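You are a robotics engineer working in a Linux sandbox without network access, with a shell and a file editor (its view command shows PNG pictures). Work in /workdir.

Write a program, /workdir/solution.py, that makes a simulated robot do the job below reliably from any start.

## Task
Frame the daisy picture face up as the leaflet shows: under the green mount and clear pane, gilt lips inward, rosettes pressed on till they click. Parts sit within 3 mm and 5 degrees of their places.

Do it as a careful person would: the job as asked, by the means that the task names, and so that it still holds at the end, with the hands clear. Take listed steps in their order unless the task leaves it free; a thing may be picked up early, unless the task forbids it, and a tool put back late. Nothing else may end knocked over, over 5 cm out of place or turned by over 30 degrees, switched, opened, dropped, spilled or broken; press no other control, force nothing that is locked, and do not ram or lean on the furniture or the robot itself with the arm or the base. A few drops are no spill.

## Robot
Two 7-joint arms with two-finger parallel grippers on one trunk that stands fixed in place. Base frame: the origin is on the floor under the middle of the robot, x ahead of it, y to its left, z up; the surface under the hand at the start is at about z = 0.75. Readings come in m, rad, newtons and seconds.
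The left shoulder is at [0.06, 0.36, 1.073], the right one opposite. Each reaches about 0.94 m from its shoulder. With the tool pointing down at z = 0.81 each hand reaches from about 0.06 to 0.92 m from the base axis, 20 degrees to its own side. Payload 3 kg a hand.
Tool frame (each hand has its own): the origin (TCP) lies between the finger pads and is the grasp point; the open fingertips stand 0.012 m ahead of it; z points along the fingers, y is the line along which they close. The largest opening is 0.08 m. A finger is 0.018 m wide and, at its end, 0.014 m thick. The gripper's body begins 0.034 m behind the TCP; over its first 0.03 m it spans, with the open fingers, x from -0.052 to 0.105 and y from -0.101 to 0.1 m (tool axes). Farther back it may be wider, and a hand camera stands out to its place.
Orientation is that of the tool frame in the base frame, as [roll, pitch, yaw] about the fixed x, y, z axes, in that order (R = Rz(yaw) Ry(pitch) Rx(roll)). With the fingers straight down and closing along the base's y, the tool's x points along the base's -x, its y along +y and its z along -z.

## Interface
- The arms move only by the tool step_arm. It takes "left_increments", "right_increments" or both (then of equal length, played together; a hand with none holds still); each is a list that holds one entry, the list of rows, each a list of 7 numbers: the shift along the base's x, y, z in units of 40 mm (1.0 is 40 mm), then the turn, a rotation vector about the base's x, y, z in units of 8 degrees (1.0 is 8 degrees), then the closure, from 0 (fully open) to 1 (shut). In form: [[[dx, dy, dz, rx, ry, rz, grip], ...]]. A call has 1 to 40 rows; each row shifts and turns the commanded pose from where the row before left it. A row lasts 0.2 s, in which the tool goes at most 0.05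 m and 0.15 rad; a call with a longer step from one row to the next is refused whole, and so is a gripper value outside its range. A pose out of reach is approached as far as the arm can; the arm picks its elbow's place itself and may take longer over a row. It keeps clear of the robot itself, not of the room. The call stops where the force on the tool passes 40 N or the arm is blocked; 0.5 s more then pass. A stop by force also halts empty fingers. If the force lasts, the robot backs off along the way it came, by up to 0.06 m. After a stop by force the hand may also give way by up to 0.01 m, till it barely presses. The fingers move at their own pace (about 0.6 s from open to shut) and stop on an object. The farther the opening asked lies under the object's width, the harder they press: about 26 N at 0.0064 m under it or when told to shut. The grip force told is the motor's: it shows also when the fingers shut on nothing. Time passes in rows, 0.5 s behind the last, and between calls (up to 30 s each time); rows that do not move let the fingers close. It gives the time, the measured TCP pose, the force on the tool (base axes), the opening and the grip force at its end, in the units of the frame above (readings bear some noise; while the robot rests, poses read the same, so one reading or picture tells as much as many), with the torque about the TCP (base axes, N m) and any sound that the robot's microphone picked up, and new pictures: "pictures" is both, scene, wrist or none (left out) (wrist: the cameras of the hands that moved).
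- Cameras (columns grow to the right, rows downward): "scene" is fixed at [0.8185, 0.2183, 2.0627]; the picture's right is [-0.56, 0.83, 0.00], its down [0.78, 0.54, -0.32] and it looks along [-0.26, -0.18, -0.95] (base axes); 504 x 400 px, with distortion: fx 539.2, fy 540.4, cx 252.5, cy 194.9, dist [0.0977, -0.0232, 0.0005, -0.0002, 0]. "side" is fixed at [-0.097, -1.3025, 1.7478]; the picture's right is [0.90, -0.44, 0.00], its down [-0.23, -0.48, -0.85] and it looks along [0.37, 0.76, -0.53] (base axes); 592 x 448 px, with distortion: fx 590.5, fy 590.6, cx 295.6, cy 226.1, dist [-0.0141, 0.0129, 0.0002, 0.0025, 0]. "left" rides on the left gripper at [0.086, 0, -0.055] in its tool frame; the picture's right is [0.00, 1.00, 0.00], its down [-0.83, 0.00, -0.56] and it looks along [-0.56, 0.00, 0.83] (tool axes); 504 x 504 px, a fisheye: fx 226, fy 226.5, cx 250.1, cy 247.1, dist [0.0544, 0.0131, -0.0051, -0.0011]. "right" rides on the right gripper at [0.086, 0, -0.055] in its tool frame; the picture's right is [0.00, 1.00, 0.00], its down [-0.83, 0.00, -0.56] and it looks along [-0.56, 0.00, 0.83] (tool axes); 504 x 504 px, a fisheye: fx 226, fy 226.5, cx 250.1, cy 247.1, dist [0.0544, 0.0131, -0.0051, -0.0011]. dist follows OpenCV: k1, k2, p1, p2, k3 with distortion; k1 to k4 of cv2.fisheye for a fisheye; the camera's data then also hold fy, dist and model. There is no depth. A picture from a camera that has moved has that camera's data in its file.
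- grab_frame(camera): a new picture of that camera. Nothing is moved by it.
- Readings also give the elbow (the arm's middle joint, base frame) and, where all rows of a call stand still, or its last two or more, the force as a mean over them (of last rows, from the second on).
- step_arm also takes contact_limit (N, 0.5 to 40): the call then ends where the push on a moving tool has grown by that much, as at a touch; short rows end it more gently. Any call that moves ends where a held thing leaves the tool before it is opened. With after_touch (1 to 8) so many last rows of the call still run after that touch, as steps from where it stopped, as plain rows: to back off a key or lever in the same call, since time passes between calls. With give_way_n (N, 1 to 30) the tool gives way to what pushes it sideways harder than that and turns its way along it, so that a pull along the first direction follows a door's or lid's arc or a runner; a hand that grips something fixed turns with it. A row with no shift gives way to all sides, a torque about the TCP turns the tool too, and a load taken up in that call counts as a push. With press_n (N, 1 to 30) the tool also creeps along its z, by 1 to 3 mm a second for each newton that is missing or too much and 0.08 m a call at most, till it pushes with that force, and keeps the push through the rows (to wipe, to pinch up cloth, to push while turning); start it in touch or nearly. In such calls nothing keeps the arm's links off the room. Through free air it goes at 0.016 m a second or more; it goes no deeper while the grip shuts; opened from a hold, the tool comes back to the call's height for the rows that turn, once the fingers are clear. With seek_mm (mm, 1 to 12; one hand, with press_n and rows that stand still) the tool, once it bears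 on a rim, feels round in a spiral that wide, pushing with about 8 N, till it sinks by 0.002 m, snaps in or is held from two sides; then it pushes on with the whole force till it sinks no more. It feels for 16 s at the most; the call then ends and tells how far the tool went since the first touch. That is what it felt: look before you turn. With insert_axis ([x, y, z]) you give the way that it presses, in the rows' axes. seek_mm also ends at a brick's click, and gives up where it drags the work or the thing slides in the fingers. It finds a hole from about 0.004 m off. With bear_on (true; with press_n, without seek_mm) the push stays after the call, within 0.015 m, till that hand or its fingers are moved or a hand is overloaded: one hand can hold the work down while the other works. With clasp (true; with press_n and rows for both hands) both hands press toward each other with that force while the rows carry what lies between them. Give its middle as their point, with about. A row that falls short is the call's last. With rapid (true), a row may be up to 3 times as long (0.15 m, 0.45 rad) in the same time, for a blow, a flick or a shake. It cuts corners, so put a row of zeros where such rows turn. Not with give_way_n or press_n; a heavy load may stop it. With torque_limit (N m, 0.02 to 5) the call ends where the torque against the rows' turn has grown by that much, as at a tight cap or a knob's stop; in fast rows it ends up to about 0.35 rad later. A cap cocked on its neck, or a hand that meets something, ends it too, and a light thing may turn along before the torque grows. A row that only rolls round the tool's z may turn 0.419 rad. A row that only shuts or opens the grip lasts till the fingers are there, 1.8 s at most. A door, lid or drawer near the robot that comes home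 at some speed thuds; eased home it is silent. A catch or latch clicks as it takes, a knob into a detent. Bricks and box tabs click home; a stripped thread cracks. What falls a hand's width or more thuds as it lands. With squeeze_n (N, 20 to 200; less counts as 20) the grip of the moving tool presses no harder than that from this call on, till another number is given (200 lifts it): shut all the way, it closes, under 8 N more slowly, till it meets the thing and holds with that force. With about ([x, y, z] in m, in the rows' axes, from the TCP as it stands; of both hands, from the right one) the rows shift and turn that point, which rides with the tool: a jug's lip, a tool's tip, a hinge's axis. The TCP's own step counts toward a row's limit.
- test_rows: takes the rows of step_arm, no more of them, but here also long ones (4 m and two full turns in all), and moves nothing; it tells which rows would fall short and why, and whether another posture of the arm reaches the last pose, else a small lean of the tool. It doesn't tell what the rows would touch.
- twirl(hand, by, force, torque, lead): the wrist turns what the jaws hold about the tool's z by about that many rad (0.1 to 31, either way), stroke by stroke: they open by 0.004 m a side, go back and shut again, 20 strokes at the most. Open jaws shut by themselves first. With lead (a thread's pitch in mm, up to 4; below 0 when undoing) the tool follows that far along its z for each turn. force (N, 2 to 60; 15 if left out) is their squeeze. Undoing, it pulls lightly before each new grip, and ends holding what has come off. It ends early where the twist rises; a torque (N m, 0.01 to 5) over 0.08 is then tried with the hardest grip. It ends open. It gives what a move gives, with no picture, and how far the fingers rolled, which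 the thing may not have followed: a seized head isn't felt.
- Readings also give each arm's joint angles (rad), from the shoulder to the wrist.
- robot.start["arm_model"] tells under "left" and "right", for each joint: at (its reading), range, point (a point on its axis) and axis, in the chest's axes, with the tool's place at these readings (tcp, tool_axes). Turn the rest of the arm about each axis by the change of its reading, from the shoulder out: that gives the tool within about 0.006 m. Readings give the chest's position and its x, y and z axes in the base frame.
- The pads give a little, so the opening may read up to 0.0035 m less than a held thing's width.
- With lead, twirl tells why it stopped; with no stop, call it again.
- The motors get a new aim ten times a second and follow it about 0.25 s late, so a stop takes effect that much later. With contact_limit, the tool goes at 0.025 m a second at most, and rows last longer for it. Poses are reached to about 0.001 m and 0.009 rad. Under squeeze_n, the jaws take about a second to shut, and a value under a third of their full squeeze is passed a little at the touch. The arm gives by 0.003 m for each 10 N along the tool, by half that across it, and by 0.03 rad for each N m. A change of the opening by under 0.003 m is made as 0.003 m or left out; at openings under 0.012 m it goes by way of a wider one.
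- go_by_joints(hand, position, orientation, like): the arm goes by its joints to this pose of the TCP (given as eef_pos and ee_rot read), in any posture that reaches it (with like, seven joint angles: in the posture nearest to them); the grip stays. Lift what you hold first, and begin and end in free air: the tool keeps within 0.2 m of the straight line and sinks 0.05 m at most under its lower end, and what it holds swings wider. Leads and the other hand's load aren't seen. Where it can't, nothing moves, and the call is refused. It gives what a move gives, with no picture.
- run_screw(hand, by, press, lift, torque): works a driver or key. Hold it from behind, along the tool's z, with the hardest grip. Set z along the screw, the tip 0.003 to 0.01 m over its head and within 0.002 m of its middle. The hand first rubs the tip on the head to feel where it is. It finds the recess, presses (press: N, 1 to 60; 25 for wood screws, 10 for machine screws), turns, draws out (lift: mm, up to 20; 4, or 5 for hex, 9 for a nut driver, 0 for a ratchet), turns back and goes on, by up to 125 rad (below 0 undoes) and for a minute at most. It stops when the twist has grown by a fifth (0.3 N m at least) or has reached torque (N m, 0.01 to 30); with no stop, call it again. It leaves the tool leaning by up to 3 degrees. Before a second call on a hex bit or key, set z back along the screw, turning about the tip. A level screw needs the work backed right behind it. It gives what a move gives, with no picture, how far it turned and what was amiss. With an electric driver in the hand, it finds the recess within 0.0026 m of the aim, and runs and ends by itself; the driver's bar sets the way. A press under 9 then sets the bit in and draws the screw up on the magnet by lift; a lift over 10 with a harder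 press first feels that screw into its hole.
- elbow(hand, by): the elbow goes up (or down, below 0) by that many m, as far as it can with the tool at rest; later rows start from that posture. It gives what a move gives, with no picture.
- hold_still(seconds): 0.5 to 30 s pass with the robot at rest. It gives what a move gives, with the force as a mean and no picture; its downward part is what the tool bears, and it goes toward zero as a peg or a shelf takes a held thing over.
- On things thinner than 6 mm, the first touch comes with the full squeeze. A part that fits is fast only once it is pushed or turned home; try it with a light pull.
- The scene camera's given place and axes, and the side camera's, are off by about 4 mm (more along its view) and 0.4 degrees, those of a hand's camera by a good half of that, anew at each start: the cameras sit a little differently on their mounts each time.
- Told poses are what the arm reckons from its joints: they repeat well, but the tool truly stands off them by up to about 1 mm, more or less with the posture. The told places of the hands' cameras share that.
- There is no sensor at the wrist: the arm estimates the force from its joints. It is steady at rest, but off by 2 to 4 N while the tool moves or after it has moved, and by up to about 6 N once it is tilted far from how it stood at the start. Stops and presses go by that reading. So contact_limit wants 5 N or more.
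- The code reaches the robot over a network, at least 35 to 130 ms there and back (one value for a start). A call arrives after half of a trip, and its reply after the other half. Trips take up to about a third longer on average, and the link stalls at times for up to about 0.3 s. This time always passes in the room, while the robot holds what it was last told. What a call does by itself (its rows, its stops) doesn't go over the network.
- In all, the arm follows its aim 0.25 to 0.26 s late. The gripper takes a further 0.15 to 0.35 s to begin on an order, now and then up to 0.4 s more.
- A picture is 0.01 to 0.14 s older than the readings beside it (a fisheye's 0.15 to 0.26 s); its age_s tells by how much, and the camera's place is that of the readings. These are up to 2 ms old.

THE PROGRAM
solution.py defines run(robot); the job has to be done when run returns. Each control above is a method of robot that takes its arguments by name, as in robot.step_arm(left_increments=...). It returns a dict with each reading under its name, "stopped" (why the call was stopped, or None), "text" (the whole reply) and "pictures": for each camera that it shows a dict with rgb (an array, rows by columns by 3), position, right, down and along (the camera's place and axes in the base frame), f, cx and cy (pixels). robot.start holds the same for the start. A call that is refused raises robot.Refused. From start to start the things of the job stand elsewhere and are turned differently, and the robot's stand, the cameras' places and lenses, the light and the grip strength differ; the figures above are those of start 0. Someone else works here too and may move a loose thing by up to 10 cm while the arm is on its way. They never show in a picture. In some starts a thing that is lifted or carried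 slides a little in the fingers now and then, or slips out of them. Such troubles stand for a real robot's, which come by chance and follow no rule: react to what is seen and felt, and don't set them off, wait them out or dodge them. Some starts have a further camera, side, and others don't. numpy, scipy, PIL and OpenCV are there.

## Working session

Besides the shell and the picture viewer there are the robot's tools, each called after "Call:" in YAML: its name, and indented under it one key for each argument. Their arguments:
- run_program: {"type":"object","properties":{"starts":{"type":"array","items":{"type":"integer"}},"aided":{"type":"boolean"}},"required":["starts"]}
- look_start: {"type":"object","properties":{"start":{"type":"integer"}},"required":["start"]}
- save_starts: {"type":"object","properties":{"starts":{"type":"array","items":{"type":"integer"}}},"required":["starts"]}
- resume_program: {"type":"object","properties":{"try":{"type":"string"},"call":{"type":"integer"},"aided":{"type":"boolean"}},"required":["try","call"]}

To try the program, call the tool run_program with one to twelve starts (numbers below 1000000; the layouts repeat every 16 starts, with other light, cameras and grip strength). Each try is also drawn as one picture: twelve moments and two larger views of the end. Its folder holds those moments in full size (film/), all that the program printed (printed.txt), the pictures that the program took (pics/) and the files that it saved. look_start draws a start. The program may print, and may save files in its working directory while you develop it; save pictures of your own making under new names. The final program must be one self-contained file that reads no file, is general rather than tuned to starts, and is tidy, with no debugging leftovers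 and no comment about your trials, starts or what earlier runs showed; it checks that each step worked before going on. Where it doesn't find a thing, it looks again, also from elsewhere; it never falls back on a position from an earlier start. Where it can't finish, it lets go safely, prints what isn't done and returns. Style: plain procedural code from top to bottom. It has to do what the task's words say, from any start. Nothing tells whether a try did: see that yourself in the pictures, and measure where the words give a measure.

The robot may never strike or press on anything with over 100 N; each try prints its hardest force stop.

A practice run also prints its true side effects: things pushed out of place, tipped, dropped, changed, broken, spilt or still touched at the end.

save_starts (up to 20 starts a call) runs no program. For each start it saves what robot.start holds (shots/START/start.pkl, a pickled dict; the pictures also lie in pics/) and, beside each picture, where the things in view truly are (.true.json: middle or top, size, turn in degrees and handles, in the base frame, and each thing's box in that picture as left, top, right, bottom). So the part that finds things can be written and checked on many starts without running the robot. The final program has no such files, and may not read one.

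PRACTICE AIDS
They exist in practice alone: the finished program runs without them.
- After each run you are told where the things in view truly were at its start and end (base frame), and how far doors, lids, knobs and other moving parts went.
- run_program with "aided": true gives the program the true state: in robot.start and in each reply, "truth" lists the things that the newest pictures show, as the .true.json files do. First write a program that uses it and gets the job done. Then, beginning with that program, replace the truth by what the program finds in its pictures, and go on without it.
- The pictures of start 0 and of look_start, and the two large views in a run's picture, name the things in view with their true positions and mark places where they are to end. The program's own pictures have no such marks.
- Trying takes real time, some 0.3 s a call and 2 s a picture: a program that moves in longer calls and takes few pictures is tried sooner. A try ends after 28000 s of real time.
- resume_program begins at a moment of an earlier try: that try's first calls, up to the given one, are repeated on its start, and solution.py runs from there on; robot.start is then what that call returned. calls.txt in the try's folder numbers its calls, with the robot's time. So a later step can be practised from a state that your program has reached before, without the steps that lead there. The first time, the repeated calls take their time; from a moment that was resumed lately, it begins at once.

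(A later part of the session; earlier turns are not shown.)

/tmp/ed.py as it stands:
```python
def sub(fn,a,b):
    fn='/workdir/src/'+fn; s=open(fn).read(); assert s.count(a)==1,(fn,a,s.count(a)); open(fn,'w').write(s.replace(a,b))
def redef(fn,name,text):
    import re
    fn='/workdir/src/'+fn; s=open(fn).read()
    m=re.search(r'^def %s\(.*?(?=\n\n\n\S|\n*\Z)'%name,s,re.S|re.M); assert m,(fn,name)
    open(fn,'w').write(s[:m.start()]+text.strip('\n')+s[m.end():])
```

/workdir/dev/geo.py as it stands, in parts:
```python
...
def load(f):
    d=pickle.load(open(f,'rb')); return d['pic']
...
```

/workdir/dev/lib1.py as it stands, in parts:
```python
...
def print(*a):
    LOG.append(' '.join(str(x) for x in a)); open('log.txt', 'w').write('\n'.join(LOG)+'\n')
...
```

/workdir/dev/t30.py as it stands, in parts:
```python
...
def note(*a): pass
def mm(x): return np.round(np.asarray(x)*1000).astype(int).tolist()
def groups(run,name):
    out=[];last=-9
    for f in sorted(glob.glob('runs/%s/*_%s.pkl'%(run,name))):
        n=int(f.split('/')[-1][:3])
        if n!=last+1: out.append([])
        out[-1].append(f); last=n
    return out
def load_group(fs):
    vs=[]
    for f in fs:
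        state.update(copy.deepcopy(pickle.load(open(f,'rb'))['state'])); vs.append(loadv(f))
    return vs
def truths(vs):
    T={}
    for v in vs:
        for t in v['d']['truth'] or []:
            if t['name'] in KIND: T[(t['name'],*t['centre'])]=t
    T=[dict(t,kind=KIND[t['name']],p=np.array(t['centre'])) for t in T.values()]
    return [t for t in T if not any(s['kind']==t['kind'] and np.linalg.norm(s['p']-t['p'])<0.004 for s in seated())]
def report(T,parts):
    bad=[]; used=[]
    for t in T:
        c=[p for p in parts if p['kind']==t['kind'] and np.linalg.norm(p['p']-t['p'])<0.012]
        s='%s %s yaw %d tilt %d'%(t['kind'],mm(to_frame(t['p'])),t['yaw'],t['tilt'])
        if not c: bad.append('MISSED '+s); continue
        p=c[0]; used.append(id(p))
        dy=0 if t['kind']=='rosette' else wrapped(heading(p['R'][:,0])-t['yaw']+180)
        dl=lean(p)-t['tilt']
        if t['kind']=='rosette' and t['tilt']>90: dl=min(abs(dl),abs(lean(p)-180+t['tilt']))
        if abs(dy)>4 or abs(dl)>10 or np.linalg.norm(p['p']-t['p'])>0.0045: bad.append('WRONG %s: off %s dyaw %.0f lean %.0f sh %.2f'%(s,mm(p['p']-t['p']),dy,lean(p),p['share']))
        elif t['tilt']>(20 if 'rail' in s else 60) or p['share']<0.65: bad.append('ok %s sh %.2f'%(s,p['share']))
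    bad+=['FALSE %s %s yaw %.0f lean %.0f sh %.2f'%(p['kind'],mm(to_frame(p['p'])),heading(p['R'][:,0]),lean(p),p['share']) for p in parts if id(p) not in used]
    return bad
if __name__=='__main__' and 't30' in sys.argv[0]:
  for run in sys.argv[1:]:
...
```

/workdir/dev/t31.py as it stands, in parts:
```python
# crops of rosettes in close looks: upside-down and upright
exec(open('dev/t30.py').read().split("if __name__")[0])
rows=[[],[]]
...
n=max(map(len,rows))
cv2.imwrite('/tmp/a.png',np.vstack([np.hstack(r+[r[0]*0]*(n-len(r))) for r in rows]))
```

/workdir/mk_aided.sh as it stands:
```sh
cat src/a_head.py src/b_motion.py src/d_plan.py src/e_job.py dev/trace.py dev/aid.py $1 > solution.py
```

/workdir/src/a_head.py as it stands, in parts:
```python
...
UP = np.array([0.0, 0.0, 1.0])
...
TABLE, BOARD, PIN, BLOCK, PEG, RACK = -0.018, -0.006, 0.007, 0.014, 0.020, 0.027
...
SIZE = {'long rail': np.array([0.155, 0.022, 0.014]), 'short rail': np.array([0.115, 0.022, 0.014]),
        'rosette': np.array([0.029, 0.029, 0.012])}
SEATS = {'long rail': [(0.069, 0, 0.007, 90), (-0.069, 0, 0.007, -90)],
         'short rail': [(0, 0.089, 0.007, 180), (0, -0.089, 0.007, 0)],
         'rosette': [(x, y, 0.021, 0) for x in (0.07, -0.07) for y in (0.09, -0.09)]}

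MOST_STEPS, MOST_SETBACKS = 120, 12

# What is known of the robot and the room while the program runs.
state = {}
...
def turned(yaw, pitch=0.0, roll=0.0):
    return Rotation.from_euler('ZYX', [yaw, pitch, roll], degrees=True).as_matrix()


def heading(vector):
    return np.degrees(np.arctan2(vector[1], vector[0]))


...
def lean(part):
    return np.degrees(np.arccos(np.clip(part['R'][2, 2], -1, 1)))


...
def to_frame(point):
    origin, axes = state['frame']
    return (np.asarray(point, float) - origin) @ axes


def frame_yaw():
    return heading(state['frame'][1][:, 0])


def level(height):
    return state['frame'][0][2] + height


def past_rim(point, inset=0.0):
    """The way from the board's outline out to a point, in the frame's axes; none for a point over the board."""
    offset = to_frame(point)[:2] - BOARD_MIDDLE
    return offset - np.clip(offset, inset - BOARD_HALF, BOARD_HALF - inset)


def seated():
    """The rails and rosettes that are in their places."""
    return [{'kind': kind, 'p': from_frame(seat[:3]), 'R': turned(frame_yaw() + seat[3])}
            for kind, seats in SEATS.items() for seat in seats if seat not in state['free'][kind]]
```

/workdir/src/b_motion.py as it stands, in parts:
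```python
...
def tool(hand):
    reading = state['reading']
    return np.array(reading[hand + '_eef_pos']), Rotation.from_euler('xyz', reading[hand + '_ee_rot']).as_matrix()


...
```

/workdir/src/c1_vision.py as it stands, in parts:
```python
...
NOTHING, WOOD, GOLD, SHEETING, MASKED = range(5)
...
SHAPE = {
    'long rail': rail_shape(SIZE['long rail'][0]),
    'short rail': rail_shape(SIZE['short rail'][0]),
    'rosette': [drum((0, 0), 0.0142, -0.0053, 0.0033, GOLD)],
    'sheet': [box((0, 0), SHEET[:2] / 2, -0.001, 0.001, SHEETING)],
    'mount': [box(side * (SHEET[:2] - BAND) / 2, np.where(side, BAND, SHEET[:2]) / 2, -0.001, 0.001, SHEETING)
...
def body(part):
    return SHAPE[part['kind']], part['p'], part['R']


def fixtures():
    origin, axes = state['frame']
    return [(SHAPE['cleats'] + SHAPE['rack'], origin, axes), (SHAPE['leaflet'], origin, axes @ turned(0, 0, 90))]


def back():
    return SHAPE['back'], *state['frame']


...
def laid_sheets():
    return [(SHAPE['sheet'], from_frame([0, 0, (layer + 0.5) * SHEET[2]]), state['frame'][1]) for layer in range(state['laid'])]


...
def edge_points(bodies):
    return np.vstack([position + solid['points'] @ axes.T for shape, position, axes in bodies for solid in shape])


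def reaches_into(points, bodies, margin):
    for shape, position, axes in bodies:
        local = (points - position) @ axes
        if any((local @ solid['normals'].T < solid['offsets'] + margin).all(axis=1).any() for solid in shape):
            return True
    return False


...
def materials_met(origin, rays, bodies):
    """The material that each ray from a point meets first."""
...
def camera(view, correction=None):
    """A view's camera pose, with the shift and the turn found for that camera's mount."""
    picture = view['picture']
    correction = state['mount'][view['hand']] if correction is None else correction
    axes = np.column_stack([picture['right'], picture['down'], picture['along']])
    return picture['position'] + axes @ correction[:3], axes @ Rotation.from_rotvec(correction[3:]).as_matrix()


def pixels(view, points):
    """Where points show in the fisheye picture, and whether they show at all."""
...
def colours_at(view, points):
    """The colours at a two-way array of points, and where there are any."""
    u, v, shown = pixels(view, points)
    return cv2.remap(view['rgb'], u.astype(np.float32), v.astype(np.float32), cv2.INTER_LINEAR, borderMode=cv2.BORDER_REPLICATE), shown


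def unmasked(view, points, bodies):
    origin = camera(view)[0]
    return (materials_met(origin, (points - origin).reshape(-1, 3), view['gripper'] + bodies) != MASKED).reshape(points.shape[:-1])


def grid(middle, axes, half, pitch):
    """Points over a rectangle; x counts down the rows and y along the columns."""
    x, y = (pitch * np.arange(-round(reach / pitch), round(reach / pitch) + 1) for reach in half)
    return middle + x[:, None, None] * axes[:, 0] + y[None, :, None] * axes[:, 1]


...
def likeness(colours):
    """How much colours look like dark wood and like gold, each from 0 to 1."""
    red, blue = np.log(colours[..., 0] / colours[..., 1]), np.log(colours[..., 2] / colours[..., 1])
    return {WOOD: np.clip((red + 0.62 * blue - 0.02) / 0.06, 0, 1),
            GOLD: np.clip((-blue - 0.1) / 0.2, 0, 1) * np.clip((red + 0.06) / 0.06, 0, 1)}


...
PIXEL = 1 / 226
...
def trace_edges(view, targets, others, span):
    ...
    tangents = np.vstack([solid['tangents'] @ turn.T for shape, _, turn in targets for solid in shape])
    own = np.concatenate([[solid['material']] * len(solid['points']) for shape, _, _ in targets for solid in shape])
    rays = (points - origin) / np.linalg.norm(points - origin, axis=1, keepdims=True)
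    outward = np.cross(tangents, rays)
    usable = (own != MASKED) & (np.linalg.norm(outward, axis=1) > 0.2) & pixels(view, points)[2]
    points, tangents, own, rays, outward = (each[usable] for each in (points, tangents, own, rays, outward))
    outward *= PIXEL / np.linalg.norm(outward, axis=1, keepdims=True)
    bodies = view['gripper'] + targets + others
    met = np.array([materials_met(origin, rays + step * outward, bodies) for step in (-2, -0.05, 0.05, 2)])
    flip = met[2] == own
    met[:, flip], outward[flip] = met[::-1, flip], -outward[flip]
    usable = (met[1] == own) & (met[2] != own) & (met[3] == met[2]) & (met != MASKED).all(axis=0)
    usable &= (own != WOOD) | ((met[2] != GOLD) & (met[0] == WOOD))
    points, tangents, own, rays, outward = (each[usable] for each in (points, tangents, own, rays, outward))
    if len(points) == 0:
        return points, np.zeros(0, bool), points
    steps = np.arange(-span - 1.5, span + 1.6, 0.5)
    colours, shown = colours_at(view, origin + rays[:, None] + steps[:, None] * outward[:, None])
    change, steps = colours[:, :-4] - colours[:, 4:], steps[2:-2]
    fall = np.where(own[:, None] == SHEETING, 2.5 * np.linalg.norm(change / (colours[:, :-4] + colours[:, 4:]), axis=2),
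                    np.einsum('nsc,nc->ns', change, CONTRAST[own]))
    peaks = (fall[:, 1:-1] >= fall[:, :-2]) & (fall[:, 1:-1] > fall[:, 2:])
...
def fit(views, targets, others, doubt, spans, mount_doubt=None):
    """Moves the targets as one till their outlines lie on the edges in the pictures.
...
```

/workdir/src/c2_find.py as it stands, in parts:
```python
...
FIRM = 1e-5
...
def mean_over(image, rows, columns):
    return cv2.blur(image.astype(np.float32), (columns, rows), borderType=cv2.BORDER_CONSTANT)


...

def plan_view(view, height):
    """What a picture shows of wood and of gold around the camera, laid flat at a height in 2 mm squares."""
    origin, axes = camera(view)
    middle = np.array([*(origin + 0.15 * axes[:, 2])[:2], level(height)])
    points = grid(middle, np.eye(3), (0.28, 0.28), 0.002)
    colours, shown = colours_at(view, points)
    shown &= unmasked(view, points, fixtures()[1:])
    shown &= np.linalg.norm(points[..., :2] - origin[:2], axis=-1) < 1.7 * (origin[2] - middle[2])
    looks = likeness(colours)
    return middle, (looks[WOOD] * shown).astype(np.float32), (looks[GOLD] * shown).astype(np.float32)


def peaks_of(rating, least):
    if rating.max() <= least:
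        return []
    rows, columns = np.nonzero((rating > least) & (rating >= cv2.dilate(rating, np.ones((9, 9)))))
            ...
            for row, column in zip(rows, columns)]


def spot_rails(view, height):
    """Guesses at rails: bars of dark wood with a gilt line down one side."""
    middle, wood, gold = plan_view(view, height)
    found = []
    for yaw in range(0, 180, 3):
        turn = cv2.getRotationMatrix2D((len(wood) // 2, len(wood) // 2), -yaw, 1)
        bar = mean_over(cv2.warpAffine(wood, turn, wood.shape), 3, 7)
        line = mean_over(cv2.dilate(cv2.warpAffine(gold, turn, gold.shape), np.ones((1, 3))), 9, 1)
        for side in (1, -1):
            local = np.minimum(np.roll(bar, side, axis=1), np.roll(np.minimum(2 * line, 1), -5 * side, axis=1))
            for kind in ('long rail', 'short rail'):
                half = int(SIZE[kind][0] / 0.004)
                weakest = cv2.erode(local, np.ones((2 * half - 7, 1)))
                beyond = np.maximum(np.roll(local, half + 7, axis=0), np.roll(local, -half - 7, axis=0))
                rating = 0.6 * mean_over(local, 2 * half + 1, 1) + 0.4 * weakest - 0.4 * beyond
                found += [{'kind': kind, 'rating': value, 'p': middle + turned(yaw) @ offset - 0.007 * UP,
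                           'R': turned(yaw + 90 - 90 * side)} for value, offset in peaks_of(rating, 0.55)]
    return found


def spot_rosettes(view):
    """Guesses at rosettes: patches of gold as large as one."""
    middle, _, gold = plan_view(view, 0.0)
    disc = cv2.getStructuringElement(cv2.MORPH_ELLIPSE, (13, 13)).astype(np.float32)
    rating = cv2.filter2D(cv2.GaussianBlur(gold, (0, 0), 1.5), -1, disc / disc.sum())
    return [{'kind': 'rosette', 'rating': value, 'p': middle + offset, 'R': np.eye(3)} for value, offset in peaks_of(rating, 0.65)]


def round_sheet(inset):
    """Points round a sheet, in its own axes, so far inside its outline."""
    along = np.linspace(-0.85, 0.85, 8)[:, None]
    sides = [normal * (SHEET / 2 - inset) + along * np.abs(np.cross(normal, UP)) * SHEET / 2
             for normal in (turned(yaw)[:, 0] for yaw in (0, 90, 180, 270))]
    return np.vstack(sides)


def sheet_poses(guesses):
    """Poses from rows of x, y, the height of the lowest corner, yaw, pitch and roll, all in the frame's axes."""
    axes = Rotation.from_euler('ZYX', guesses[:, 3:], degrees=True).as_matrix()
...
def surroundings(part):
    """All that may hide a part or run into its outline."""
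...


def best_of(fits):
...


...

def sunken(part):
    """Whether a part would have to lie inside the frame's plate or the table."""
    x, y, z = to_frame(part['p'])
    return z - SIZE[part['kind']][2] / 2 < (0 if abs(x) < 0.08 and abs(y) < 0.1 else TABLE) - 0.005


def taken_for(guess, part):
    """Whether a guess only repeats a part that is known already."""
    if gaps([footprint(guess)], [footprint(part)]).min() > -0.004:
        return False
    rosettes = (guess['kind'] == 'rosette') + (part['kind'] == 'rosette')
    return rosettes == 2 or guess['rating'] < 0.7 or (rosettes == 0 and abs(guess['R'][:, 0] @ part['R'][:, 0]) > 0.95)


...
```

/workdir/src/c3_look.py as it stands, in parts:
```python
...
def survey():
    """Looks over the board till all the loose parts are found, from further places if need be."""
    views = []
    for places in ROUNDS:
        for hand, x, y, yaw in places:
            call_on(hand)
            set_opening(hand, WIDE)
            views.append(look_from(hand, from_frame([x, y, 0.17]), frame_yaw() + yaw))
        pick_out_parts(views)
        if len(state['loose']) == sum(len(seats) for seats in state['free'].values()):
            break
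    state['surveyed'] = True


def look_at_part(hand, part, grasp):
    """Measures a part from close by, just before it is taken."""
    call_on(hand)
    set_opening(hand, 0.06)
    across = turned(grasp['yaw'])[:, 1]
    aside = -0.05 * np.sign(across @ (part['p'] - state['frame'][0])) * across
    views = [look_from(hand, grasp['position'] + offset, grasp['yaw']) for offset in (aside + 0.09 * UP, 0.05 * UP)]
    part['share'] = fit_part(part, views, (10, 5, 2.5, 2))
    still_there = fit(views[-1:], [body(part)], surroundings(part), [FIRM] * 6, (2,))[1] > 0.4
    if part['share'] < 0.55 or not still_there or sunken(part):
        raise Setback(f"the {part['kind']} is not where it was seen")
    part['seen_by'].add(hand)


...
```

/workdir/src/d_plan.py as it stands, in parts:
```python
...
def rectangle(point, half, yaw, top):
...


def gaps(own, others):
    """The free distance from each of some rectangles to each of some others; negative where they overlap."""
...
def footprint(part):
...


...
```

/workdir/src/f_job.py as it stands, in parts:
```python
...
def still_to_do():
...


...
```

```bash
cd /workdir && python3 - <<'E'
exec(open('/tmp/ed.py').read())
redef('c2_find.py','plan_view','''
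def plan_view(view, height):
    """Points around the camera at a height, in 2 mm squares, and what a picture shows there of wood and of gold."""
    origin, axes = camera(view)
    points = grid(np.array([*(origin + 0.15 * axes[:, 2])[:2], level(height)]), np.eye(3), (0.28, 0.28), 0.002)
    colours, shown = colours_at(view, points)
    shown &= unmasked(view, points, fixtures()[1:])
    shown &= np.linalg.norm(points[..., :2] - origin[:2], axis=-1) < 1.7 * (origin[2] - level(height))
    looks = likeness(colours)
    return points, (looks[WOOD] * shown).astype(np.float32), (looks[GOLD] * shown).astype(np.float32)
''')
redef('c2_find.py','spot_rails','''
def bars_in(likely, middle, yaw, turn):
    """Guesses at rails from how much each point of a turned plan looks like the middle line of one."""
    found = []
    for kind in ('long rail', 'short rail'):
        half = int(SIZE[kind][0] / 0.004)
        weakest = cv2.erode(likely, np.ones((2 * half - 7, 1)))
        beyond = np.maximum(np.roll(likely, half + 7, axis=0), np.roll(likely, -half - 7, axis=0))
        rating = 0.6 * mean_over(likely, 2 * half + 1, 1) + 0.4 * weakest - 0.4 * beyond
        found += [{'kind': kind, 'rating': value, 'p': middle + turned(yaw) @ offset - 0.007 * UP, 'R': turned(yaw + turn)}
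                  for value, offset in peaks_of(rating, 0.55)]
    return found


def turned_plan(image, yaw):
    return cv2.warpAffine(image, cv2.getRotationMatrix2D((len(image) // 2, len(image) // 2), -yaw, 1), image.shape)


def spot_rails(view):
    """Guesses at rails: bars of dark wood with a gilt line down one side."""
    points, wood, gold = plan_view(view, BOARD + 0.012)
    found = []
    for yaw in range(0, 180, 3):
        bar = mean_over(turned_plan(wood, yaw), 3, 7)
        line = np.minimum(2 * mean_over(cv2.dilate(turned_plan(gold, yaw), np.ones((1, 3))), 9, 1), 1)
        for side in (1, -1):
            likely = np.minimum(np.roll(bar, side, axis=1), np.roll(line, -5 * side, axis=1))
            found += bars_in(likely, points.mean(axis=(0, 1)), yaw, 90 - 90 * side)
    return found


def spot_plain_bars(view):
    """Guesses at rails whose gilt lip is hidden: bars of dark wood that nothing known accounts for."""
    (points, wood, _), origin = plan_view(view, BOARD + 0.012), camera(view)[0]
    known = fixtures() + [back()] + laid_sheets() + [body(part) for part in state['loose'] + seated()]
    met = materials_met(origin, (points - origin).reshape(-1, 3), known).reshape(wood.shape)
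    wood[cv2.dilate(np.uint8((met == WOOD) | (met == MASKED)), np.ones((3, 3))) > 0] *= 0.45
    return [guess for yaw in range(0, 180, 3)
            for guess in bars_in(cv2.GaussianBlur(turned_plan(wood, yaw), (0, 0), 3, sigmaY=1), points.mean(axis=(0, 1)), yaw, 0)]
''')
redef('c2_find.py','spot_rosettes','''
def spot_rosettes(view):
    """Guesses at rosettes: patches of gold as large as one."""
    points, _, gold = plan_view(view, 0.0)
    disc = cv2.getStructuringElement(cv2.MORPH_ELLIPSE, (13, 13)).astype(np.float32)
    rating = cv2.filter2D(cv2.GaussianBlur(gold, (0, 0), 1.5), -1, disc / disc.sum())
    return [{'kind': 'rosette', 'rating': value, 'p': points.mean(axis=(0, 1)) + offset, 'R': np.eye(3)}
            for value, offset in peaks_of(rating, 0.65)]


def shows_hole(view, rosette):
    """Whether a rosette's upper face is smooth with a dark hole, rather than set with petals."""
    face = rosette['p'] + 0.004 * np.sign(rosette['R'][2, 2]) * rosette['R'][:, 2]
    spokes = np.array([rosette['R'] @ turned(angle)[:, 0] for angle in range(0, 360, 6)])
    colours, _ = colours_at(view, face + np.multiply.outer((0.0005, 0.001, 0.0015, 0.007, 0.008, 0.009), spokes))
    middle, ring = np.log(colours[..., :2].mean(axis=-1)).reshape(2, 3, -1).mean(axis=1)
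    return np.median(ring) - middle.mean() > max(0.15, 8 * np.abs(ring - np.roll(ring, 2)).mean())
''')
redef('c2_find.py','fit_part','''
def fit_posture(part, views, turn, roll, spans):
    """The best fit of a part that is turned and rolled from upright, rated by the share of its outline that pictures bear out.

    Poses in which it lies flat or leans on the board's rim are preferred to others.
    """
    shape, rosette = SHAPE[part['kind']], part['kind'] == 'rosette'

    def fitted(point, height, axes, height_doubt, tilt_doubts, spans, penalty=0.0):
        doubt = (0.01, 0.01, height_doubt, *tilt_doubts, FIRM if rosette else 5)
        pose, share = fit(views, [(shape, np.array([*point[:2], height]), axes)], surroundings(part), doubt, spans)
        return share - penalty, *pose

    fits = [fitted(part['p'], part['p'][2], turned(heading(part['R'][:, 0]) + turn, 0, roll), 0.01, (FIRM, FIRM), spans, 0.1)]
    _, point, axes = fits[0]
    for height in level(np.array([BOARD, TABLE]) + SIZE[part['kind']][2] / 2 + ROLLS[roll]):
        if abs(point[2] - height) < 0.003:
            fits.append(fitted(point, height, axes, FIRM, (FIRM, FIRM), spans[-2:]))
    outward = past_rim(point, 0.004)
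    if rosette and 0 < np.linalg.norm(outward) < 0.018:
        tilts = [turned(frame_yaw() + heading(outward), tilt, roll) for tilt in (38, 45)]
        fits += [fitted(point, level(BOARD + 0.002), tilt, 0.003, (FIRM, 2), spans[1:]) for tilt in tilts]
    if best_of(fits)[0] < 0.8:
        tilts = [turned(frame_yaw() + yaw, 40, roll) for yaw in (180, 90, -90, 0)] if rosette else [axes]
        fits += [fitted(point, point[2], tilt, 0.01, (15, 15), spans, 0.15) for tilt in tilts]
    return best_of(fits)


def fit_part(part, views, spans=(10, 5, 2.5, 2)):
    """Corrects a part's pose from pictures; a rail that does not fit them well upright is tried in its other postures."""
    share, point, axes = fit_posture(part, views, 0, 0, spans)
    if share < 0.88 and part['kind'] != 'rosette':
        fits = [fit_posture(part, views, turn, roll, spans) for roll in ROLLS for turn in (0, 180) if turn or roll]
        state['debug3'] = [round(share, 2)] + [round(found[0], 2) for found in fits]  # DEV
        share, point, axes = best_of([(share, point, axes)] + [(found[0] - 0.03, *found[1:]) for found in fits])
    part.update(share=share, p=point, R=axes)
''')
redef('c2_find.py','sunken','''
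def sunken(part):
    """Whether a part would have to lie inside the table, the frame's plate or a fixture."""
    x, y, z = to_frame(part['p'])
    floor = 0 if abs(x) < 0.08 and abs(y) < 0.1 else TABLE
    return z - SIZE[part['kind']][2] / 2 < floor - 0.005 or reaches_into(part['p'][None], fixtures(), 0.003)
''')
redef('c2_find.py','pick_out_parts','''
def add_parts(guesses, views):
    """Adds to the loose parts those guesses that pictures bear out, as far as there are seats for them."""
    known = len(state['loose'])
    for guess in sorted(guesses, key=lambda guess: -guess['rating']):
        if not any(taken_for(guess, part) for part in state['loose'] + seated()):
            state['loose'].append(dict(guess, seen_by=set()))
    for part in state['loose'][known:]:
        fit_part(part, views)
    likely = sorted((part for part in state['loose'] if part['share'] > 0.5 and not sunken(part)), key=lambda part: -part['share'])
    state['loose'] = [part for kind in SEATS for part in [part for part in likely if part['kind'] == kind][:len(state['free'][kind])]]


def all_found():
    return len(state['loose']) == sum(len(seats) for seats in state['free'].values())


def pick_out_parts(views):
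    """Renews the list of loose parts from pictures."""
    state['loose'] = []
    add_parts([guess for view in views for guess in spot_rosettes(view) + spot_rails(view)], views)
    if not all_found():
        add_parts([guess for view in views for guess in spot_plain_bars(view)], views)
''')
sub('a_head.py',"""
MOST_STEPS""","""# The rolls about its length in which a rail comes to rest, and how much higher than when upright its middle then lies.
ROLLS = {0: 0.0, -43: 0.0005, 180: 0.0, 80: 0.003}

MOST_STEPS""")
sub('c3_look.py',"if len(state['loose']) == sum(len(seats) for seats in state['free'].values()):","if all_found():")
sub('c3_look.py',"""    part['share'] = fit_part(part, views, (10, 5, 2.5, 2))
""","""    fit_part(part, views)
    if part['kind'] == 'rosette' and all(shows_hole(view, part) for view in views):
        part['share'], part['p'], part['R'] = fit_posture(part, views, 0, 180, (10, 5, 2.5, 2))
""")
s=open('dev/t30.py').read()
s=s.replace("def report(T,parts):","_fp=fit_part\ndef fit_part(part,*a):\n    state['debug3']=None; _fp(part,*a); part['dbg']=state['debug3']\ndef report(T,parts):")
s=s.replace("dy,lean(p),p['share']))","dy,lean(p),p['share'])+str(p.get('dbg')))").replace("'ok %s sh %.2f'%(s,p['share']))","'ok %s sh %.2f'%(s,p['share'])+str(p.get('dbg')))").replace("p['share']<0.65","p['share']<0.7")
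s=s.replace("def mm(x)","_round=round\ndef round(x,n=None): return _round(float(x),n)\ndef mm(x)")
open('dev/t30.py','w').write(s)
E
export OMP_NUM_THREADS=1; (python3 dev/t30.py 044_start{0,1,2,3} > /tmp/o1 2>&1 &  python3 dev/t30.py 044_start{4,5,6,7} > /tmp/o2 2>&1; wait); cat /tmp/o1 /tmp/o2
```

```text
044_start0 050 5 11s 
     ok short rail [-35, -145, 6] yaw -133 tilt 4 sh 0.69[0.69, 0.38, 0.7, 0.45, 0.25, 0.67, 0.38, 0.45]
044_start0 098 11 10s 
     ok rosette [-73, -87, 32] yaw 128 tilt 7 sh 0.67None 
     WRONG rosette [-70, -88, 21] yaw 93 tilt 0: off [-3, -1, 10] dyaw 0 lean 0 sh 0.67None
044_start1 026 5 16s 
     ok long rail [30, -80, 14] yaw -123 tilt 41 sh 0.75[0.72, 0.25, 0.78, 0.51, 0.54, 0.74, 0.73, 0.75]
044_start1 038 5 15s 
     ok long rail [17, -66, 13] yaw -148 tilt 42 sh 0.80[0.8, 0.41, 0.83, 0.35, 0.31, 0.63, 0.55, 0.57]
044_start1 047 5 18s 
     ok long rail [7, -152, 1] yaw 179 tilt 43 sh 0.80[0.74, 0.4, 0.83, 0.44, 0.37, 0.57, 0.62, 0.29]
044_start1 106 5 6s 
     ok rosette [-127, 83, 0] yaw 98 tilt 180 sh 0.90None
044_start2 043 11 21s 
     MISSED long rail [-3, -185, 0] yaw -91 tilt 0
044_start2 078 5 19s 
     MISSED long rail [68, 1, 6] yaw -89 tilt 0
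044_start2 129 5 7s 
     WRONG rosette [-130, -89, -1] yaw -85 tilt 180: off [2, 0, 5] dyaw 0 lean 0 sh 0.73None
044_start3 026 11 32s 
     ok long rail [102, 0, 0] yaw -91 tilt 180 sh 0.72[0.53, 0.42, 0.65, 0.71, 0.75, 0.73, 0.21, 0.23]
044_start3 042 11 32s 
     ok long rail [103, -1, 0] yaw -91 tilt 180 sh 0.70[0.51, 0.44, 0.62, 0.71, 0.73, 0.72, 0.2, 0.24]
044_start4 026 11 22s 
     ok long rail [31, -201, 1] yaw 94 tilt 43 sh 0.68[0.34, 0.35, 0.48, 0.71, 0.35, 0.33, 0.2, 0.24]
044_start4 042 11 20s 
     ok long rail [32, -202, 1] yaw 94 tilt 43 sh 0.62[0.34, 0.36, 0.5, 0.65, 0.41, 0.35, 0.2, 0.24]
044_start5 061 11 16s 
     ok short rail [-17, -148, 1] yaw 169 tilt 43 sh 0.71[0.48, 0.41, 0.74, 0.42, 0.38, 0.61, 0.3, 0.27]
044_start5 079 5 10s 
     WRONG short rail [-13, -152, 11] yaw -112 tilt 39: off [-1, 2, -1] dyaw 0 lean 25 sh 0.70[0.7, 0.38, 0.72, 0.4, 0.39, 0.69, 0.68, 0.7]
044_start5 088 5 10s 
     ok short rail [-8, -160, 4] yaw -119 tilt 176 sh 0.71[0.6, 0.29, 0.68, 0.35, 0.19, 0.74, 0.53, 0.37]
044_start5 098 5 11s 
     ok short rail [1, 90, 14] yaw -180 tilt 180 sh 0.83[0.78, 0.38, 0.77, 0.46, 0.38, 0.86, 0.58, 0.78]
044_start5 112 5 10s 
     ok short rail [0, 85, 14] yaw 180 tilt 173 sh 0.85[0.83, 0.33, 0.83, 0.37, 0.28, 0.88, 0.66, 0.61]
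044_start5 128 5 11s 
     ok short rail [72, 148, 0] yaw 0 tilt 180 sh 0.89[0.72, 0.41, 0.59, 0.44, 0.39, 0.92, 0.48, 0.45]
044_start6 049 5 16s 
     WRONG long rail [66, 0, 11] yaw -88 tilt 6: off [-6, 3, -7] dyaw 178 lean 80 sh 0.90[0.8, 0.8, 0.83, 0.59, 0.84, 0.84, 0.86, 0.93]
044_start6 077 5 12s 
     ok short rail [-93, -154, 1] yaw -87 tilt 43 sh 0.66[0.47, 0.34, 0.69, 0.43, 0.38, 0.59, 0.31, 0.34]
```

```bash
cd /workdir && cat > dev/t33.py <<'E'
# t33.py RUN:PIC:x:y ...: rectified crops of the rail nearest to x y (frame mm) in the views of a group
exec(open('dev/t30.py').read().split("if __name__")[0])
rows=[]
for a in sys.argv[1:]:
    run,n,x,y=a.split(':'); fs=[g for nm in ('survey','look_at_part') for g in groups(run,nm) if int(g[0].split('/')[-1][:3])==int(n)][0]
    vs=load_group(fs[:5]); t=min(truths(vs),key=lambda t:np.linalg.norm(to_frame(t['p'])[:2]*1e3-[int(x),int(y)]))
    roll={0:0,4:-43,18:180,17:180}[t['tilt']//10]
    part={'kind':t['kind'],'p':t['p'],'R':turned(t['yaw']+180)}; state['loose']=[]
    sh,p,R=fit_posture(part,vs,0,roll,(10,5,2.5,2)); (p,R),sh=fit(vs,[(SHAPE[t['kind']],p,R)],surroundings(part),[FIRM]*6,(2,))
    tr=state['debug'][0]; ims=[]
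    for v,pts,found,pl in sorted(tr,key=lambda e:-len(e[1]))[:3]:
        o=camera(v)[0]; z=(p-o)/np.linalg.norm(p-o); ax=R[:,0]-z*(z@R[:,0]); ax/=np.linalg.norm(ax); ay=np.cross(z,ax); A=np.column_stack([ay,ax,z])
        G=grid(p,A,(0.022,0.088),0.00035); u,w,_=pixels(v,G)
        im=cv2.remap(np.ascontiguousarray(v['picture']['rgb'][:,:,::-1]),u.astype(np.float32),w.astype(np.float32),cv2.INTER_CUBIC); im=(255*(im/255.)**0.6).astype(np.uint8)
        if len(pts):
            r=(pts-o); err=np.full(len(pts),9.0); err[found]=((pl*(r@camera(v)[1])).sum(1)/np.linalg.norm(r,axis=1)/PIXEL+state['debug'][2])[found]
            q=(r/(r@z)[:,None]*np.linalg.norm(p-o))@A/0.00035
            for (a_,b_,_),e in zip(q,err): cv2.circle(im,(int(b_+im.shape[1]//2),int(a_+im.shape[0]//2)),1,(0,255,0) if abs(e)<1 else (0,0,255) if e==9 else (255,128,0),-1)
        cv2.putText(im,'%s %s t%d %.2f'%(run[9:],v['fn'].split('/')[-1][:3],t['tilt'],sh),(2,12),0,0.45,(0,255,255)); ims.append(im)
    rows.append(np.hstack(ims+[ims[0]*0]*(3-len(ims))))
cv2.imwrite('/tmp/a.png',np.vstack(rows))
E
python3 dev/t33.py 044_start1:47:7:-152 044_start4:42:32:-202 044_start5:61:-17:-148 044_start6:77:-93:-154 044_start3:42:103:0 044_start5:128:72:148 044_start2:43:-3:-185 044_start2:78:68:1 044_start6:49:66:0
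```

```text
(no output)
```

View /tmp/a.png

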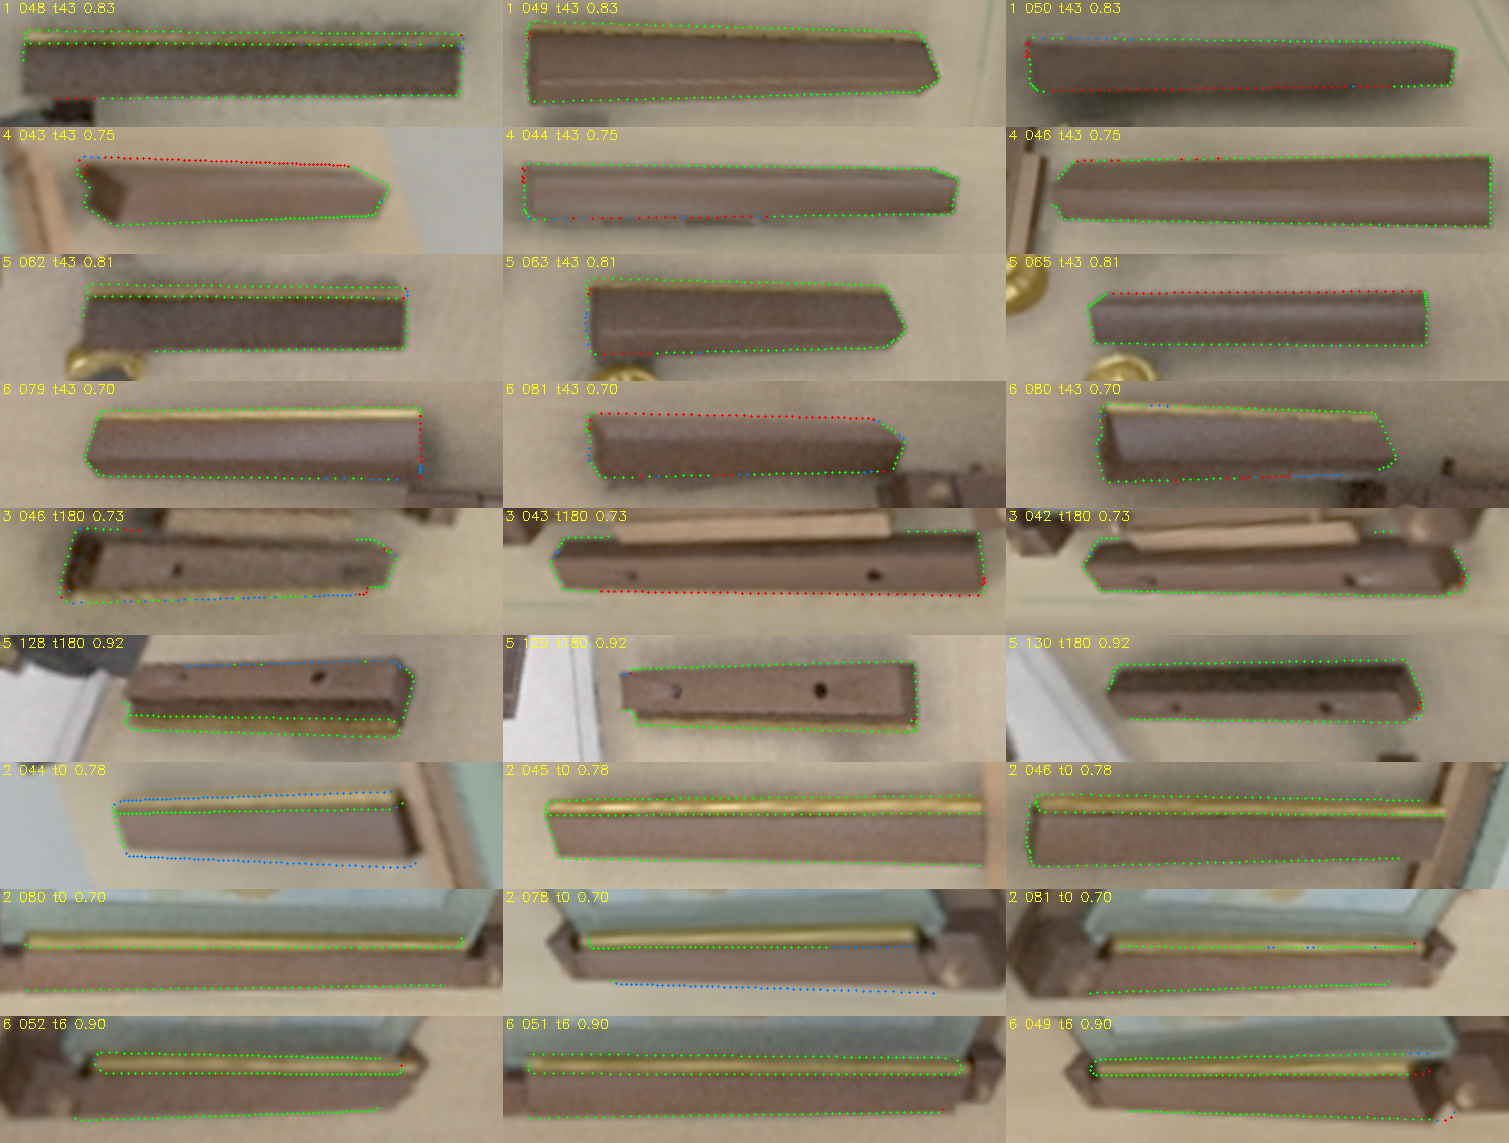

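```bash
cd /workdir && python3 - <<'E'
exec(open('/tmp/ed.py').read())
sub('c1_vision.py',"""    met = np.array([materials_met(origin, rays + step * outward, bodies) for step in (-2, -0.05, 0.05, 2)])
    flip = met[2] == own
    met[:, flip], outward[flip] = met[::-1, flip], -outward[flip]
    usable = (met[1] == own) & (met[2] != own) & (met[3] == met[2]) & (met != MASKED).all(axis=0)
    usable &= (own != WOOD) | ((met[2] != GOLD) & (met[0] == WOOD))
""","""    met = np.array([materials_met(origin, rays + step * outward, bodies) for step in (-2, -1, -0.05, 0.05, 1, 2)])
    flip = met[3] == own
    met[:, flip], outward[flip] = met[::-1, flip], -outward[flip]
    deep, within, inside, outside, _, beyond = met
    usable = (within == own) & (inside == own) & (outside != own) & (beyond == outside) & (met != MASKED).all(axis=0)
    usable &= (own != WOOD) | ((outside != GOLD) & (deep == WOOD))
""")
redef('c2_find.py','fit_part','''
def sunken(kind, point, axes):
    """Whether a part at this pose would lie inside the table, the frame's plate or a fixture."""
    x, y, z = to_frame(point)
    floor = 0 if abs(x) < 0.08 and abs(y) < 0.1 else TABLE
    underside = z + (edge_points([(SHAPE[kind], np.zeros(3), np.eye(3))])[:, 1:] @ axes[2, 1:]).min()
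    return underside < floor - 0.005 or reaches_into(point[None], fixtures(), 0.003)


def fit_part(part, views, spans=(10, 5, 2.5, 2)):
    """Corrects a part's pose from pictures; a rail that does not fit them well upright is tried in its other postures."""
    fits = [fit_posture(part, views, 0, 0, spans)]
    if fits[0][0] < 0.88 and part['kind'] != 'rosette':
        fits += [fit_posture(part, views, turn, roll, spans) for roll in POSTURES for turn in (0, 180) if turn or roll]
        state['debug3'] = [round(found[0], 2) for found in fits]  # DEV
    part['share'], part['p'], part['R'] = best_of(fits)
''')
s=open('src/c2_find.py').read()
i=s.rindex('def sunken(part)'); j=s.index('def taken_for'); open('src/c2_find.py','w').write(s[:i]+s[j:])
s=open('src/c2_find.py').read()
i=s.index('def sunken('); j=s.index('def fit_part('); sunk=s[i:j]; s=s[:i]+s[j:]; s=s.replace('def fit_posture(',sunk+'def fit_posture('); open('src/c2_find.py','w').write(s)
sub('c2_find.py',"""    shape, rosette = SHAPE[part['kind']], part['kind'] == 'rosette'

    def fitted(point""","""    shape, rosette, (raised, rarity) = SHAPE[part['kind']], part['kind'] == 'rosette', POSTURES[roll]

    def fitted(point""")
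sub('c2_find.py',"return share - penalty, *pose","return share - penalty - rarity - sunken(part['kind'], *pose), *pose")
sub('c2_find.py',"ROLLS[roll]","raised")
sub('c2_find.py'," if part['share'] > 0.5 and not sunken(part))"," if part['share'] > 0.5)")
sub('c3_look.py',"if part['share'] < 0.55 or not still_there or sunken(part):","if part['share'] < 0.55 or not still_there:")
sub('a_head.py',"""# The rolls about its length in which a rail comes to rest, and how much higher than when upright its middle then lies.
ROLLS = {0: 0.0, -43: 0.0005, 180: 0.0, 80: 0.003}""","""# The rolls about its length in which a rail comes to rest: how much higher its middle then lies, and how rare that is.
POSTURES = {0: (0.0, 0.0), -43: (0.0005, 0.03), 180: (0.0, 0.03), 80: (0.003, 0.08)}""")
sub('c2_find.py',"""    known = len(state['loose'])
    for guess in sorted(guesses, key=lambda guess: -guess['rating']):
        if not any(""","""    known, wanted = len(state['loose']), missing_kinds()
    for guess in sorted(guesses, key=lambda guess: -guess['rating']):
        if guess['kind'] in wanted and not any(""")
s=open('src/c2_find.py').read()
i=s.index('def all_found('); j=s.index('def pick_out_parts('); s=s[:i]+s[j:]
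s=s.replace('def add_parts(','''def missing_kinds():
    return [kind for kind, seats in state['free'].items() if sum(part['kind'] == kind for part in state['loose']) < len(seats)]


def add_parts(''').replace("    if not all_found():\n","    if set(missing_kinds()) - {'rosette'}:\n"); open('src/c2_find.py','w').write(s)
sub('c3_look.py',"if all_found():","if not missing_kinds():")
E
cat > dev/t34.py <<'E'
# close looks at rails against truth
exec(open('dev/t30.py').read().split("if __name__")[0])
n=0
for run in sys.argv[1:]:
    for fs in groups(run,'look_at_part'):
      for i in range(0,len(fs),2):
        d=pickle.load(open(fs[i],'rb'))
        if abs(np.linalg.det(d['state']['frame'][1])-1)>2e-3 or not d['state']['free']['short rail']: continue
        vs=load_group(fs[i:i+2]); P=tool(vs[-1]['hand'])[0]; kind=still_to_do()[0]
        part=min([p for p in state['loose'] if p['kind']==kind],key=lambda p:gaps([footprint(p)],[rectangle(P,(0,0),0,0)]).min())
        T=[t for t in truths(vs) if t['kind']==kind and np.linalg.norm(t['p']-part['p'])<0.03]
        fit_part(part,vs); r=report(T[:1],[part]); n+=1
        if r or part['dbg']: print(run,fs[i].split('/')[-1][:3],*(r or [part['dbg']]),flush=True)
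print(n)
E
export OMP_NUM_THREADS=1; ( (python3 dev/t30.py 044_start{0,1,2,3}; python3 dev/t34.py 044_start{0,1,2,3}) > /tmp/o1 2>&1 &  (python3 dev/t30.py 044_start{4,5,6,7};  python3 dev/t34.py 044_start{4,5,6,7}) > /tmp/o2 2>&1; wait); cat /tmp/o1 /tmp/o2
```

```text
044_start0 050 5 16s 
     ok short rail [-35, -145, 6] yaw -133 tilt 4 sh 0.70[0.7, 0.37, 0.67, 0.51, 0.22, 0.63, 0.29, 0.38]
044_start0 074 5 6s 
     WRONG rosette [-70, -88, 22] yaw 93 tilt 0: off [0, -2, -3] dyaw 0 lean 15 sh 0.62None
044_start0 098 11 5s 
     ok rosette [-73, -87, 32] yaw 128 tilt 7 sh 0.67None 
     WRONG rosette [-70, -88, 21] yaw 93 tilt 0: off [-3, -1, 10] dyaw 0 lean 0 sh 0.67None
044_start1 026 5 17s 
     WRONG long rail [30, -80, 14] yaw -123 tilt 41: off [-1, 1, -1] dyaw -0 lean 29 sh 0.76[0.76, 0.25, 0.75, -0.53, 0.51, 0.71, -0.35, -0.34]
044_start1 038 5 24s 
     ok long rail [17, -66, 13] yaw -148 tilt 42 sh 0.81[0.8, 0.22, 0.81, 0.33, 0.29, 0.63, -0.52, -0.51]
044_start1 047 5 26s 
     ok long rail [7, -152, 1] yaw 179 tilt 43 sh 0.85[0.75, 0.37, 0.85, 0.46, 0.37, 0.6, 0.67, 0.21]
044_start1 106 5 3s 
     ok rosette [-127, 83, 0] yaw 98 tilt 180 sh 0.90None
044_start2 078 5 27s 
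     WRONG long rail [68, 1, 6] yaw -89 tilt 0: off [3, -2, 1] dyaw -1 lean 43 sh 0.62[0.61, 0.54, 0.62, 0.59, 0.48, 0.52, 0.47, 0.37]
044_start2 105 5 26s 
     WRONG short rail [-35, -178, 0] yaw -113 tilt 0: off [3, -2, 2] dyaw -0 lean 43 sh 0.81[0.78, 0.25, 0.81, 0.57, 0.29, 0.64, 0.32, 0.53]
044_start2 129 5 6s 
     WRONG rosette [-130, -89, -1] yaw -85 tilt 180: off [2, 0, 5] dyaw 0 lean 0 sh 0.73None
044_start3 026 11 47s 
     ok long rail [102, 0, 0] yaw -91 tilt 180 sh 0.83[0.53, 0.71, 0.63, 0.7, 0.83, 0.7, 0.13, 0.15]
044_start3 042 11 48s 
     ok long rail [103, -1, 0] yaw -91 tilt 180 sh 0.81[0.51, 0.72, 0.6, 0.69, 0.81, 0.7, 0.12, 0.16]
044_start0 034 [0.87, 0.56, 0.77, 0.6, 0.28, 0.77, 0.74, 0.08]
044_start0 043 [0.81, 0.37, 0.56, 0.4, 0.27, 0.79, 0.21, 0.09]
044_start0 055 [0.84, 0.32, 0.69, 0.44, 0.27, 0.74, 0.18, 0.2]
044_start0 067 [0.8, 0.35, 0.67, 0.36, 0.26, 0.67, 0.48, 0.15]
044_start1 034 MISSED long rail [17, -65, 13] yaw -148 tilt 42 FALSE long rail [45, -50, 22] yaw 44 lean 26 sh 0.11
044_start1 043 ok long rail [17, -66, 13] yaw -148 tilt 42 sh 0.76[0.69, 0.5, 0.76, 0.6, 0.55, 0.56, 0.03, 0.1]
044_start1 052 ok long rail [7, -153, 1] yaw 179 tilt 43 sh 0.86[0.7, 0.57, 0.86, 0.68, 0.54, 0.46, 0.08, 0.21]
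044_start1 054 ok long rail [10, -150, 1] yaw -180 tilt 43 sh 0.79[0.7, 0.45, 0.79, 0.54, 0.47, 0.53, 0.31, 0.19]
044_start1 087 [0.87, 0.19, 0.66, 0.42, 0.23, 0.65, 0.07, 0.12]
044_start2 037 WRONG long rail [132, -275, 0] yaw 10 tilt 0: off [5, 0, 1] dyaw 0 lean 0 sh 0.88None
30
044_start4 026 11 26s 
     ok long rail [31, -201, 1] yaw 94 tilt 43 sh 0.76[0.34, 0.36, 0.45, 0.76, 0.47, 0.3, 0.12, 0.16]
044_start4 042 11 27s 
     ok long rail [32, -202, 1] yaw 94 tilt 43 sh 0.72[0.34, 0.37, 0.47, 0.72, 0.47, 0.32, 0.11, 0.16]
044_start5 061 11 25s 
     ok short rail [-17, -148, 1] yaw 169 tilt 43 sh 0.78[0.61, 0.47, 0.78, 0.41, 0.35, 0.58, 0.22, 0.19]
044_start5 079 5 15s 
     ok short rail [-13, -152, 11] yaw -112 tilt 39 sh 0.72[0.71, 0.36, 0.72, 0.44, 0.43, 0.67, 0.61, 0.62]
044_start5 088 5 16s 
     ok short rail [-8, -160, 4] yaw -119 tilt 176 sh 0.79[0.62, 0.29, 0.66, 0.36, 0.16, 0.79, 0.46, 0.29]
044_start5 098 5 17s 
     ok short rail [1, 90, 14] yaw -180 tilt 180 sh 0.85[0.78, -1.04, 0.75, 0.43, 0.35, 0.85, -0.5, 0.44]
044_start5 112 5 16s 
     ok short rail [0, 85, 14] yaw 180 tilt 173 sh 0.85[0.83, 0.08, 0.8, 0.36, 0.26, 0.85, -0.42, -0.47]
044_start5 128 5 17s 
     ok short rail [72, 148, 0] yaw 0 tilt 180 sh 0.89[0.79, 0.42, 0.67, 0.44, 0.36, 0.89, 0.48, 0.37]
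044_start6 049 5 26s 
     WRONG long rail [66, 0, 11] yaw -88 tilt 6: off [6, 0, 3] dyaw -1 lean 148 sh 0.82[0.8, 0.46, 0.8, 0.73, 0.82, 0.81, -0.22, -0.15]
044_start6 077 5 18s 
     ok short rail [-93, -154, 1] yaw -87 tilt 43 sh 0.75[0.47, 0.34, 0.75, 0.43, 0.35, 0.57, 0.23, 0.26]
044_start5 022 ok long rail [4, -306, 0] yaw -83 tilt 0 sh 0.53[0.53, 0.22, 0.3, 0.3, 0.2, 0.23, 0.16, 0.14]
044_start5 040 [0.81, 0.26, 0.67, 0.42, 0.65, 0.64, 0.11, 0.14]
044_start5 052 [0.83, 0.26, 0.78, 0.5, 0.23, 0.78, 0.23, 0.21]
044_start5 075 ok short rail [-17, -148, 1] yaw 169 tilt 43 sh 0.83[0.62, 0.46, 0.83, 0.5, 0.28, 0.54, 0.25, 0.15]
044_start5 084 ok short rail [-13, -152, 11] yaw -112 tilt 39 sh 0.80[0.8, 0.24, 0.77, 0.49, 0.36, 0.48, 0.08, 0.17]
044_start5 093 WRONG short rail [-8, -160, 4] yaw -119 tilt 176: off [-2, -1, 10] dyaw -0 lean 174 sh 0.76[0.66, 0.33, 0.75, 0.4, 0.38, 0.76, 0.56, 0.1]
044_start5 103 WRONG short rail [1, 90, 14] yaw -180 tilt 180: off [0, 1, 3] dyaw -180 lean 52 sh 0.76[0.71, 0.34, 0.76, 0.58, 0.27, 0.66, -0.81, 0.02]
044_start5 105 WRONG short rail [68, 151, 0] yaw -1 tilt 180: off [-1, -1, 1] dyaw 180 lean 43 sh 0.83[0.74, 0.29, 0.83, 0.45, 0.33, 0.76, 0.47, 0.38]
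044_start5 117 WRONG short rail [0, 85, 14] yaw 180 tilt 173: off [1, 4, -2] dyaw -0 lean 43 sh 0.78[0.75, 0.48, 0.77, 0.78, 0.61, 0.77, -0.01, 0.29]
044_start5 119 WRONG short rail [0, 85, 14] yaw 180 tilt 173: off [-1, 2, 1] dyaw 180 lean 43 sh 0.80[0.79, 0.68, 0.8, 0.79, 0.65, 0.75, -0.94, -0.65]
044_start5 121 WRONG short rail [69, 150, 0] yaw 0 tilt 180: off [-1, 0, 1] dyaw 180 lean 43 sh 0.84[0.71, 0.27, 0.84, 0.47, 0.37, 0.76, 0.51, 0.38]
044_start5 133 FALSE short rail [45, 242, 22] yaw 93 lean 43 sh 0.40
044_start6 022 ok long rail [-2, -235, 0] yaw -90 tilt 0 sh 0.49[0.49, 0.29, 0.19, 0.23, 0.12, 0.28, 0.15, 0.07]
044_start6 031 [0.85, 0.41, 0.75, 0.57, 0.38, 0.73, 0.16, 0.17]
044_start6 033 [0.85, 0.39, 0.65, 0.39, 0.33, 0.67, 0.46, 0.36]
044_start6 045 [0.82, 0.37, 0.66, 0.46, 0.3, 0.71, 0.0, 0.2]
044_start6 054 [0.84, 0.45, 0.81, 0.68, 0.37, 0.79, -0.08, 0.64]
044_start6 056 [0.82, 0.45, 0.68, 0.6, 0.49, 0.74, 0.13, 0.4]
044_start6 082 FALSE short rail [30, 243, 4] yaw 86 lean 80 sh -0.49
044_start6 097 FALSE short rail [43, 246, 19] yaw 92 lean 43 sh 0.46
044_start6 112 FALSE short rail [44, 247, 20] yaw 93 lean 43 sh 0.44
044_start6 127 FALSE short rail [-46, 251, 1] yaw -90 lean 0 sh -0.02
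044_start6 142 FALSE short rail [46, 249, 24] yaw 93 lean 43 sh 0.42
044_start6 157 FALSE short rail [44, 244, 21] yaw 93 lean 43 sh 0.42
45
```

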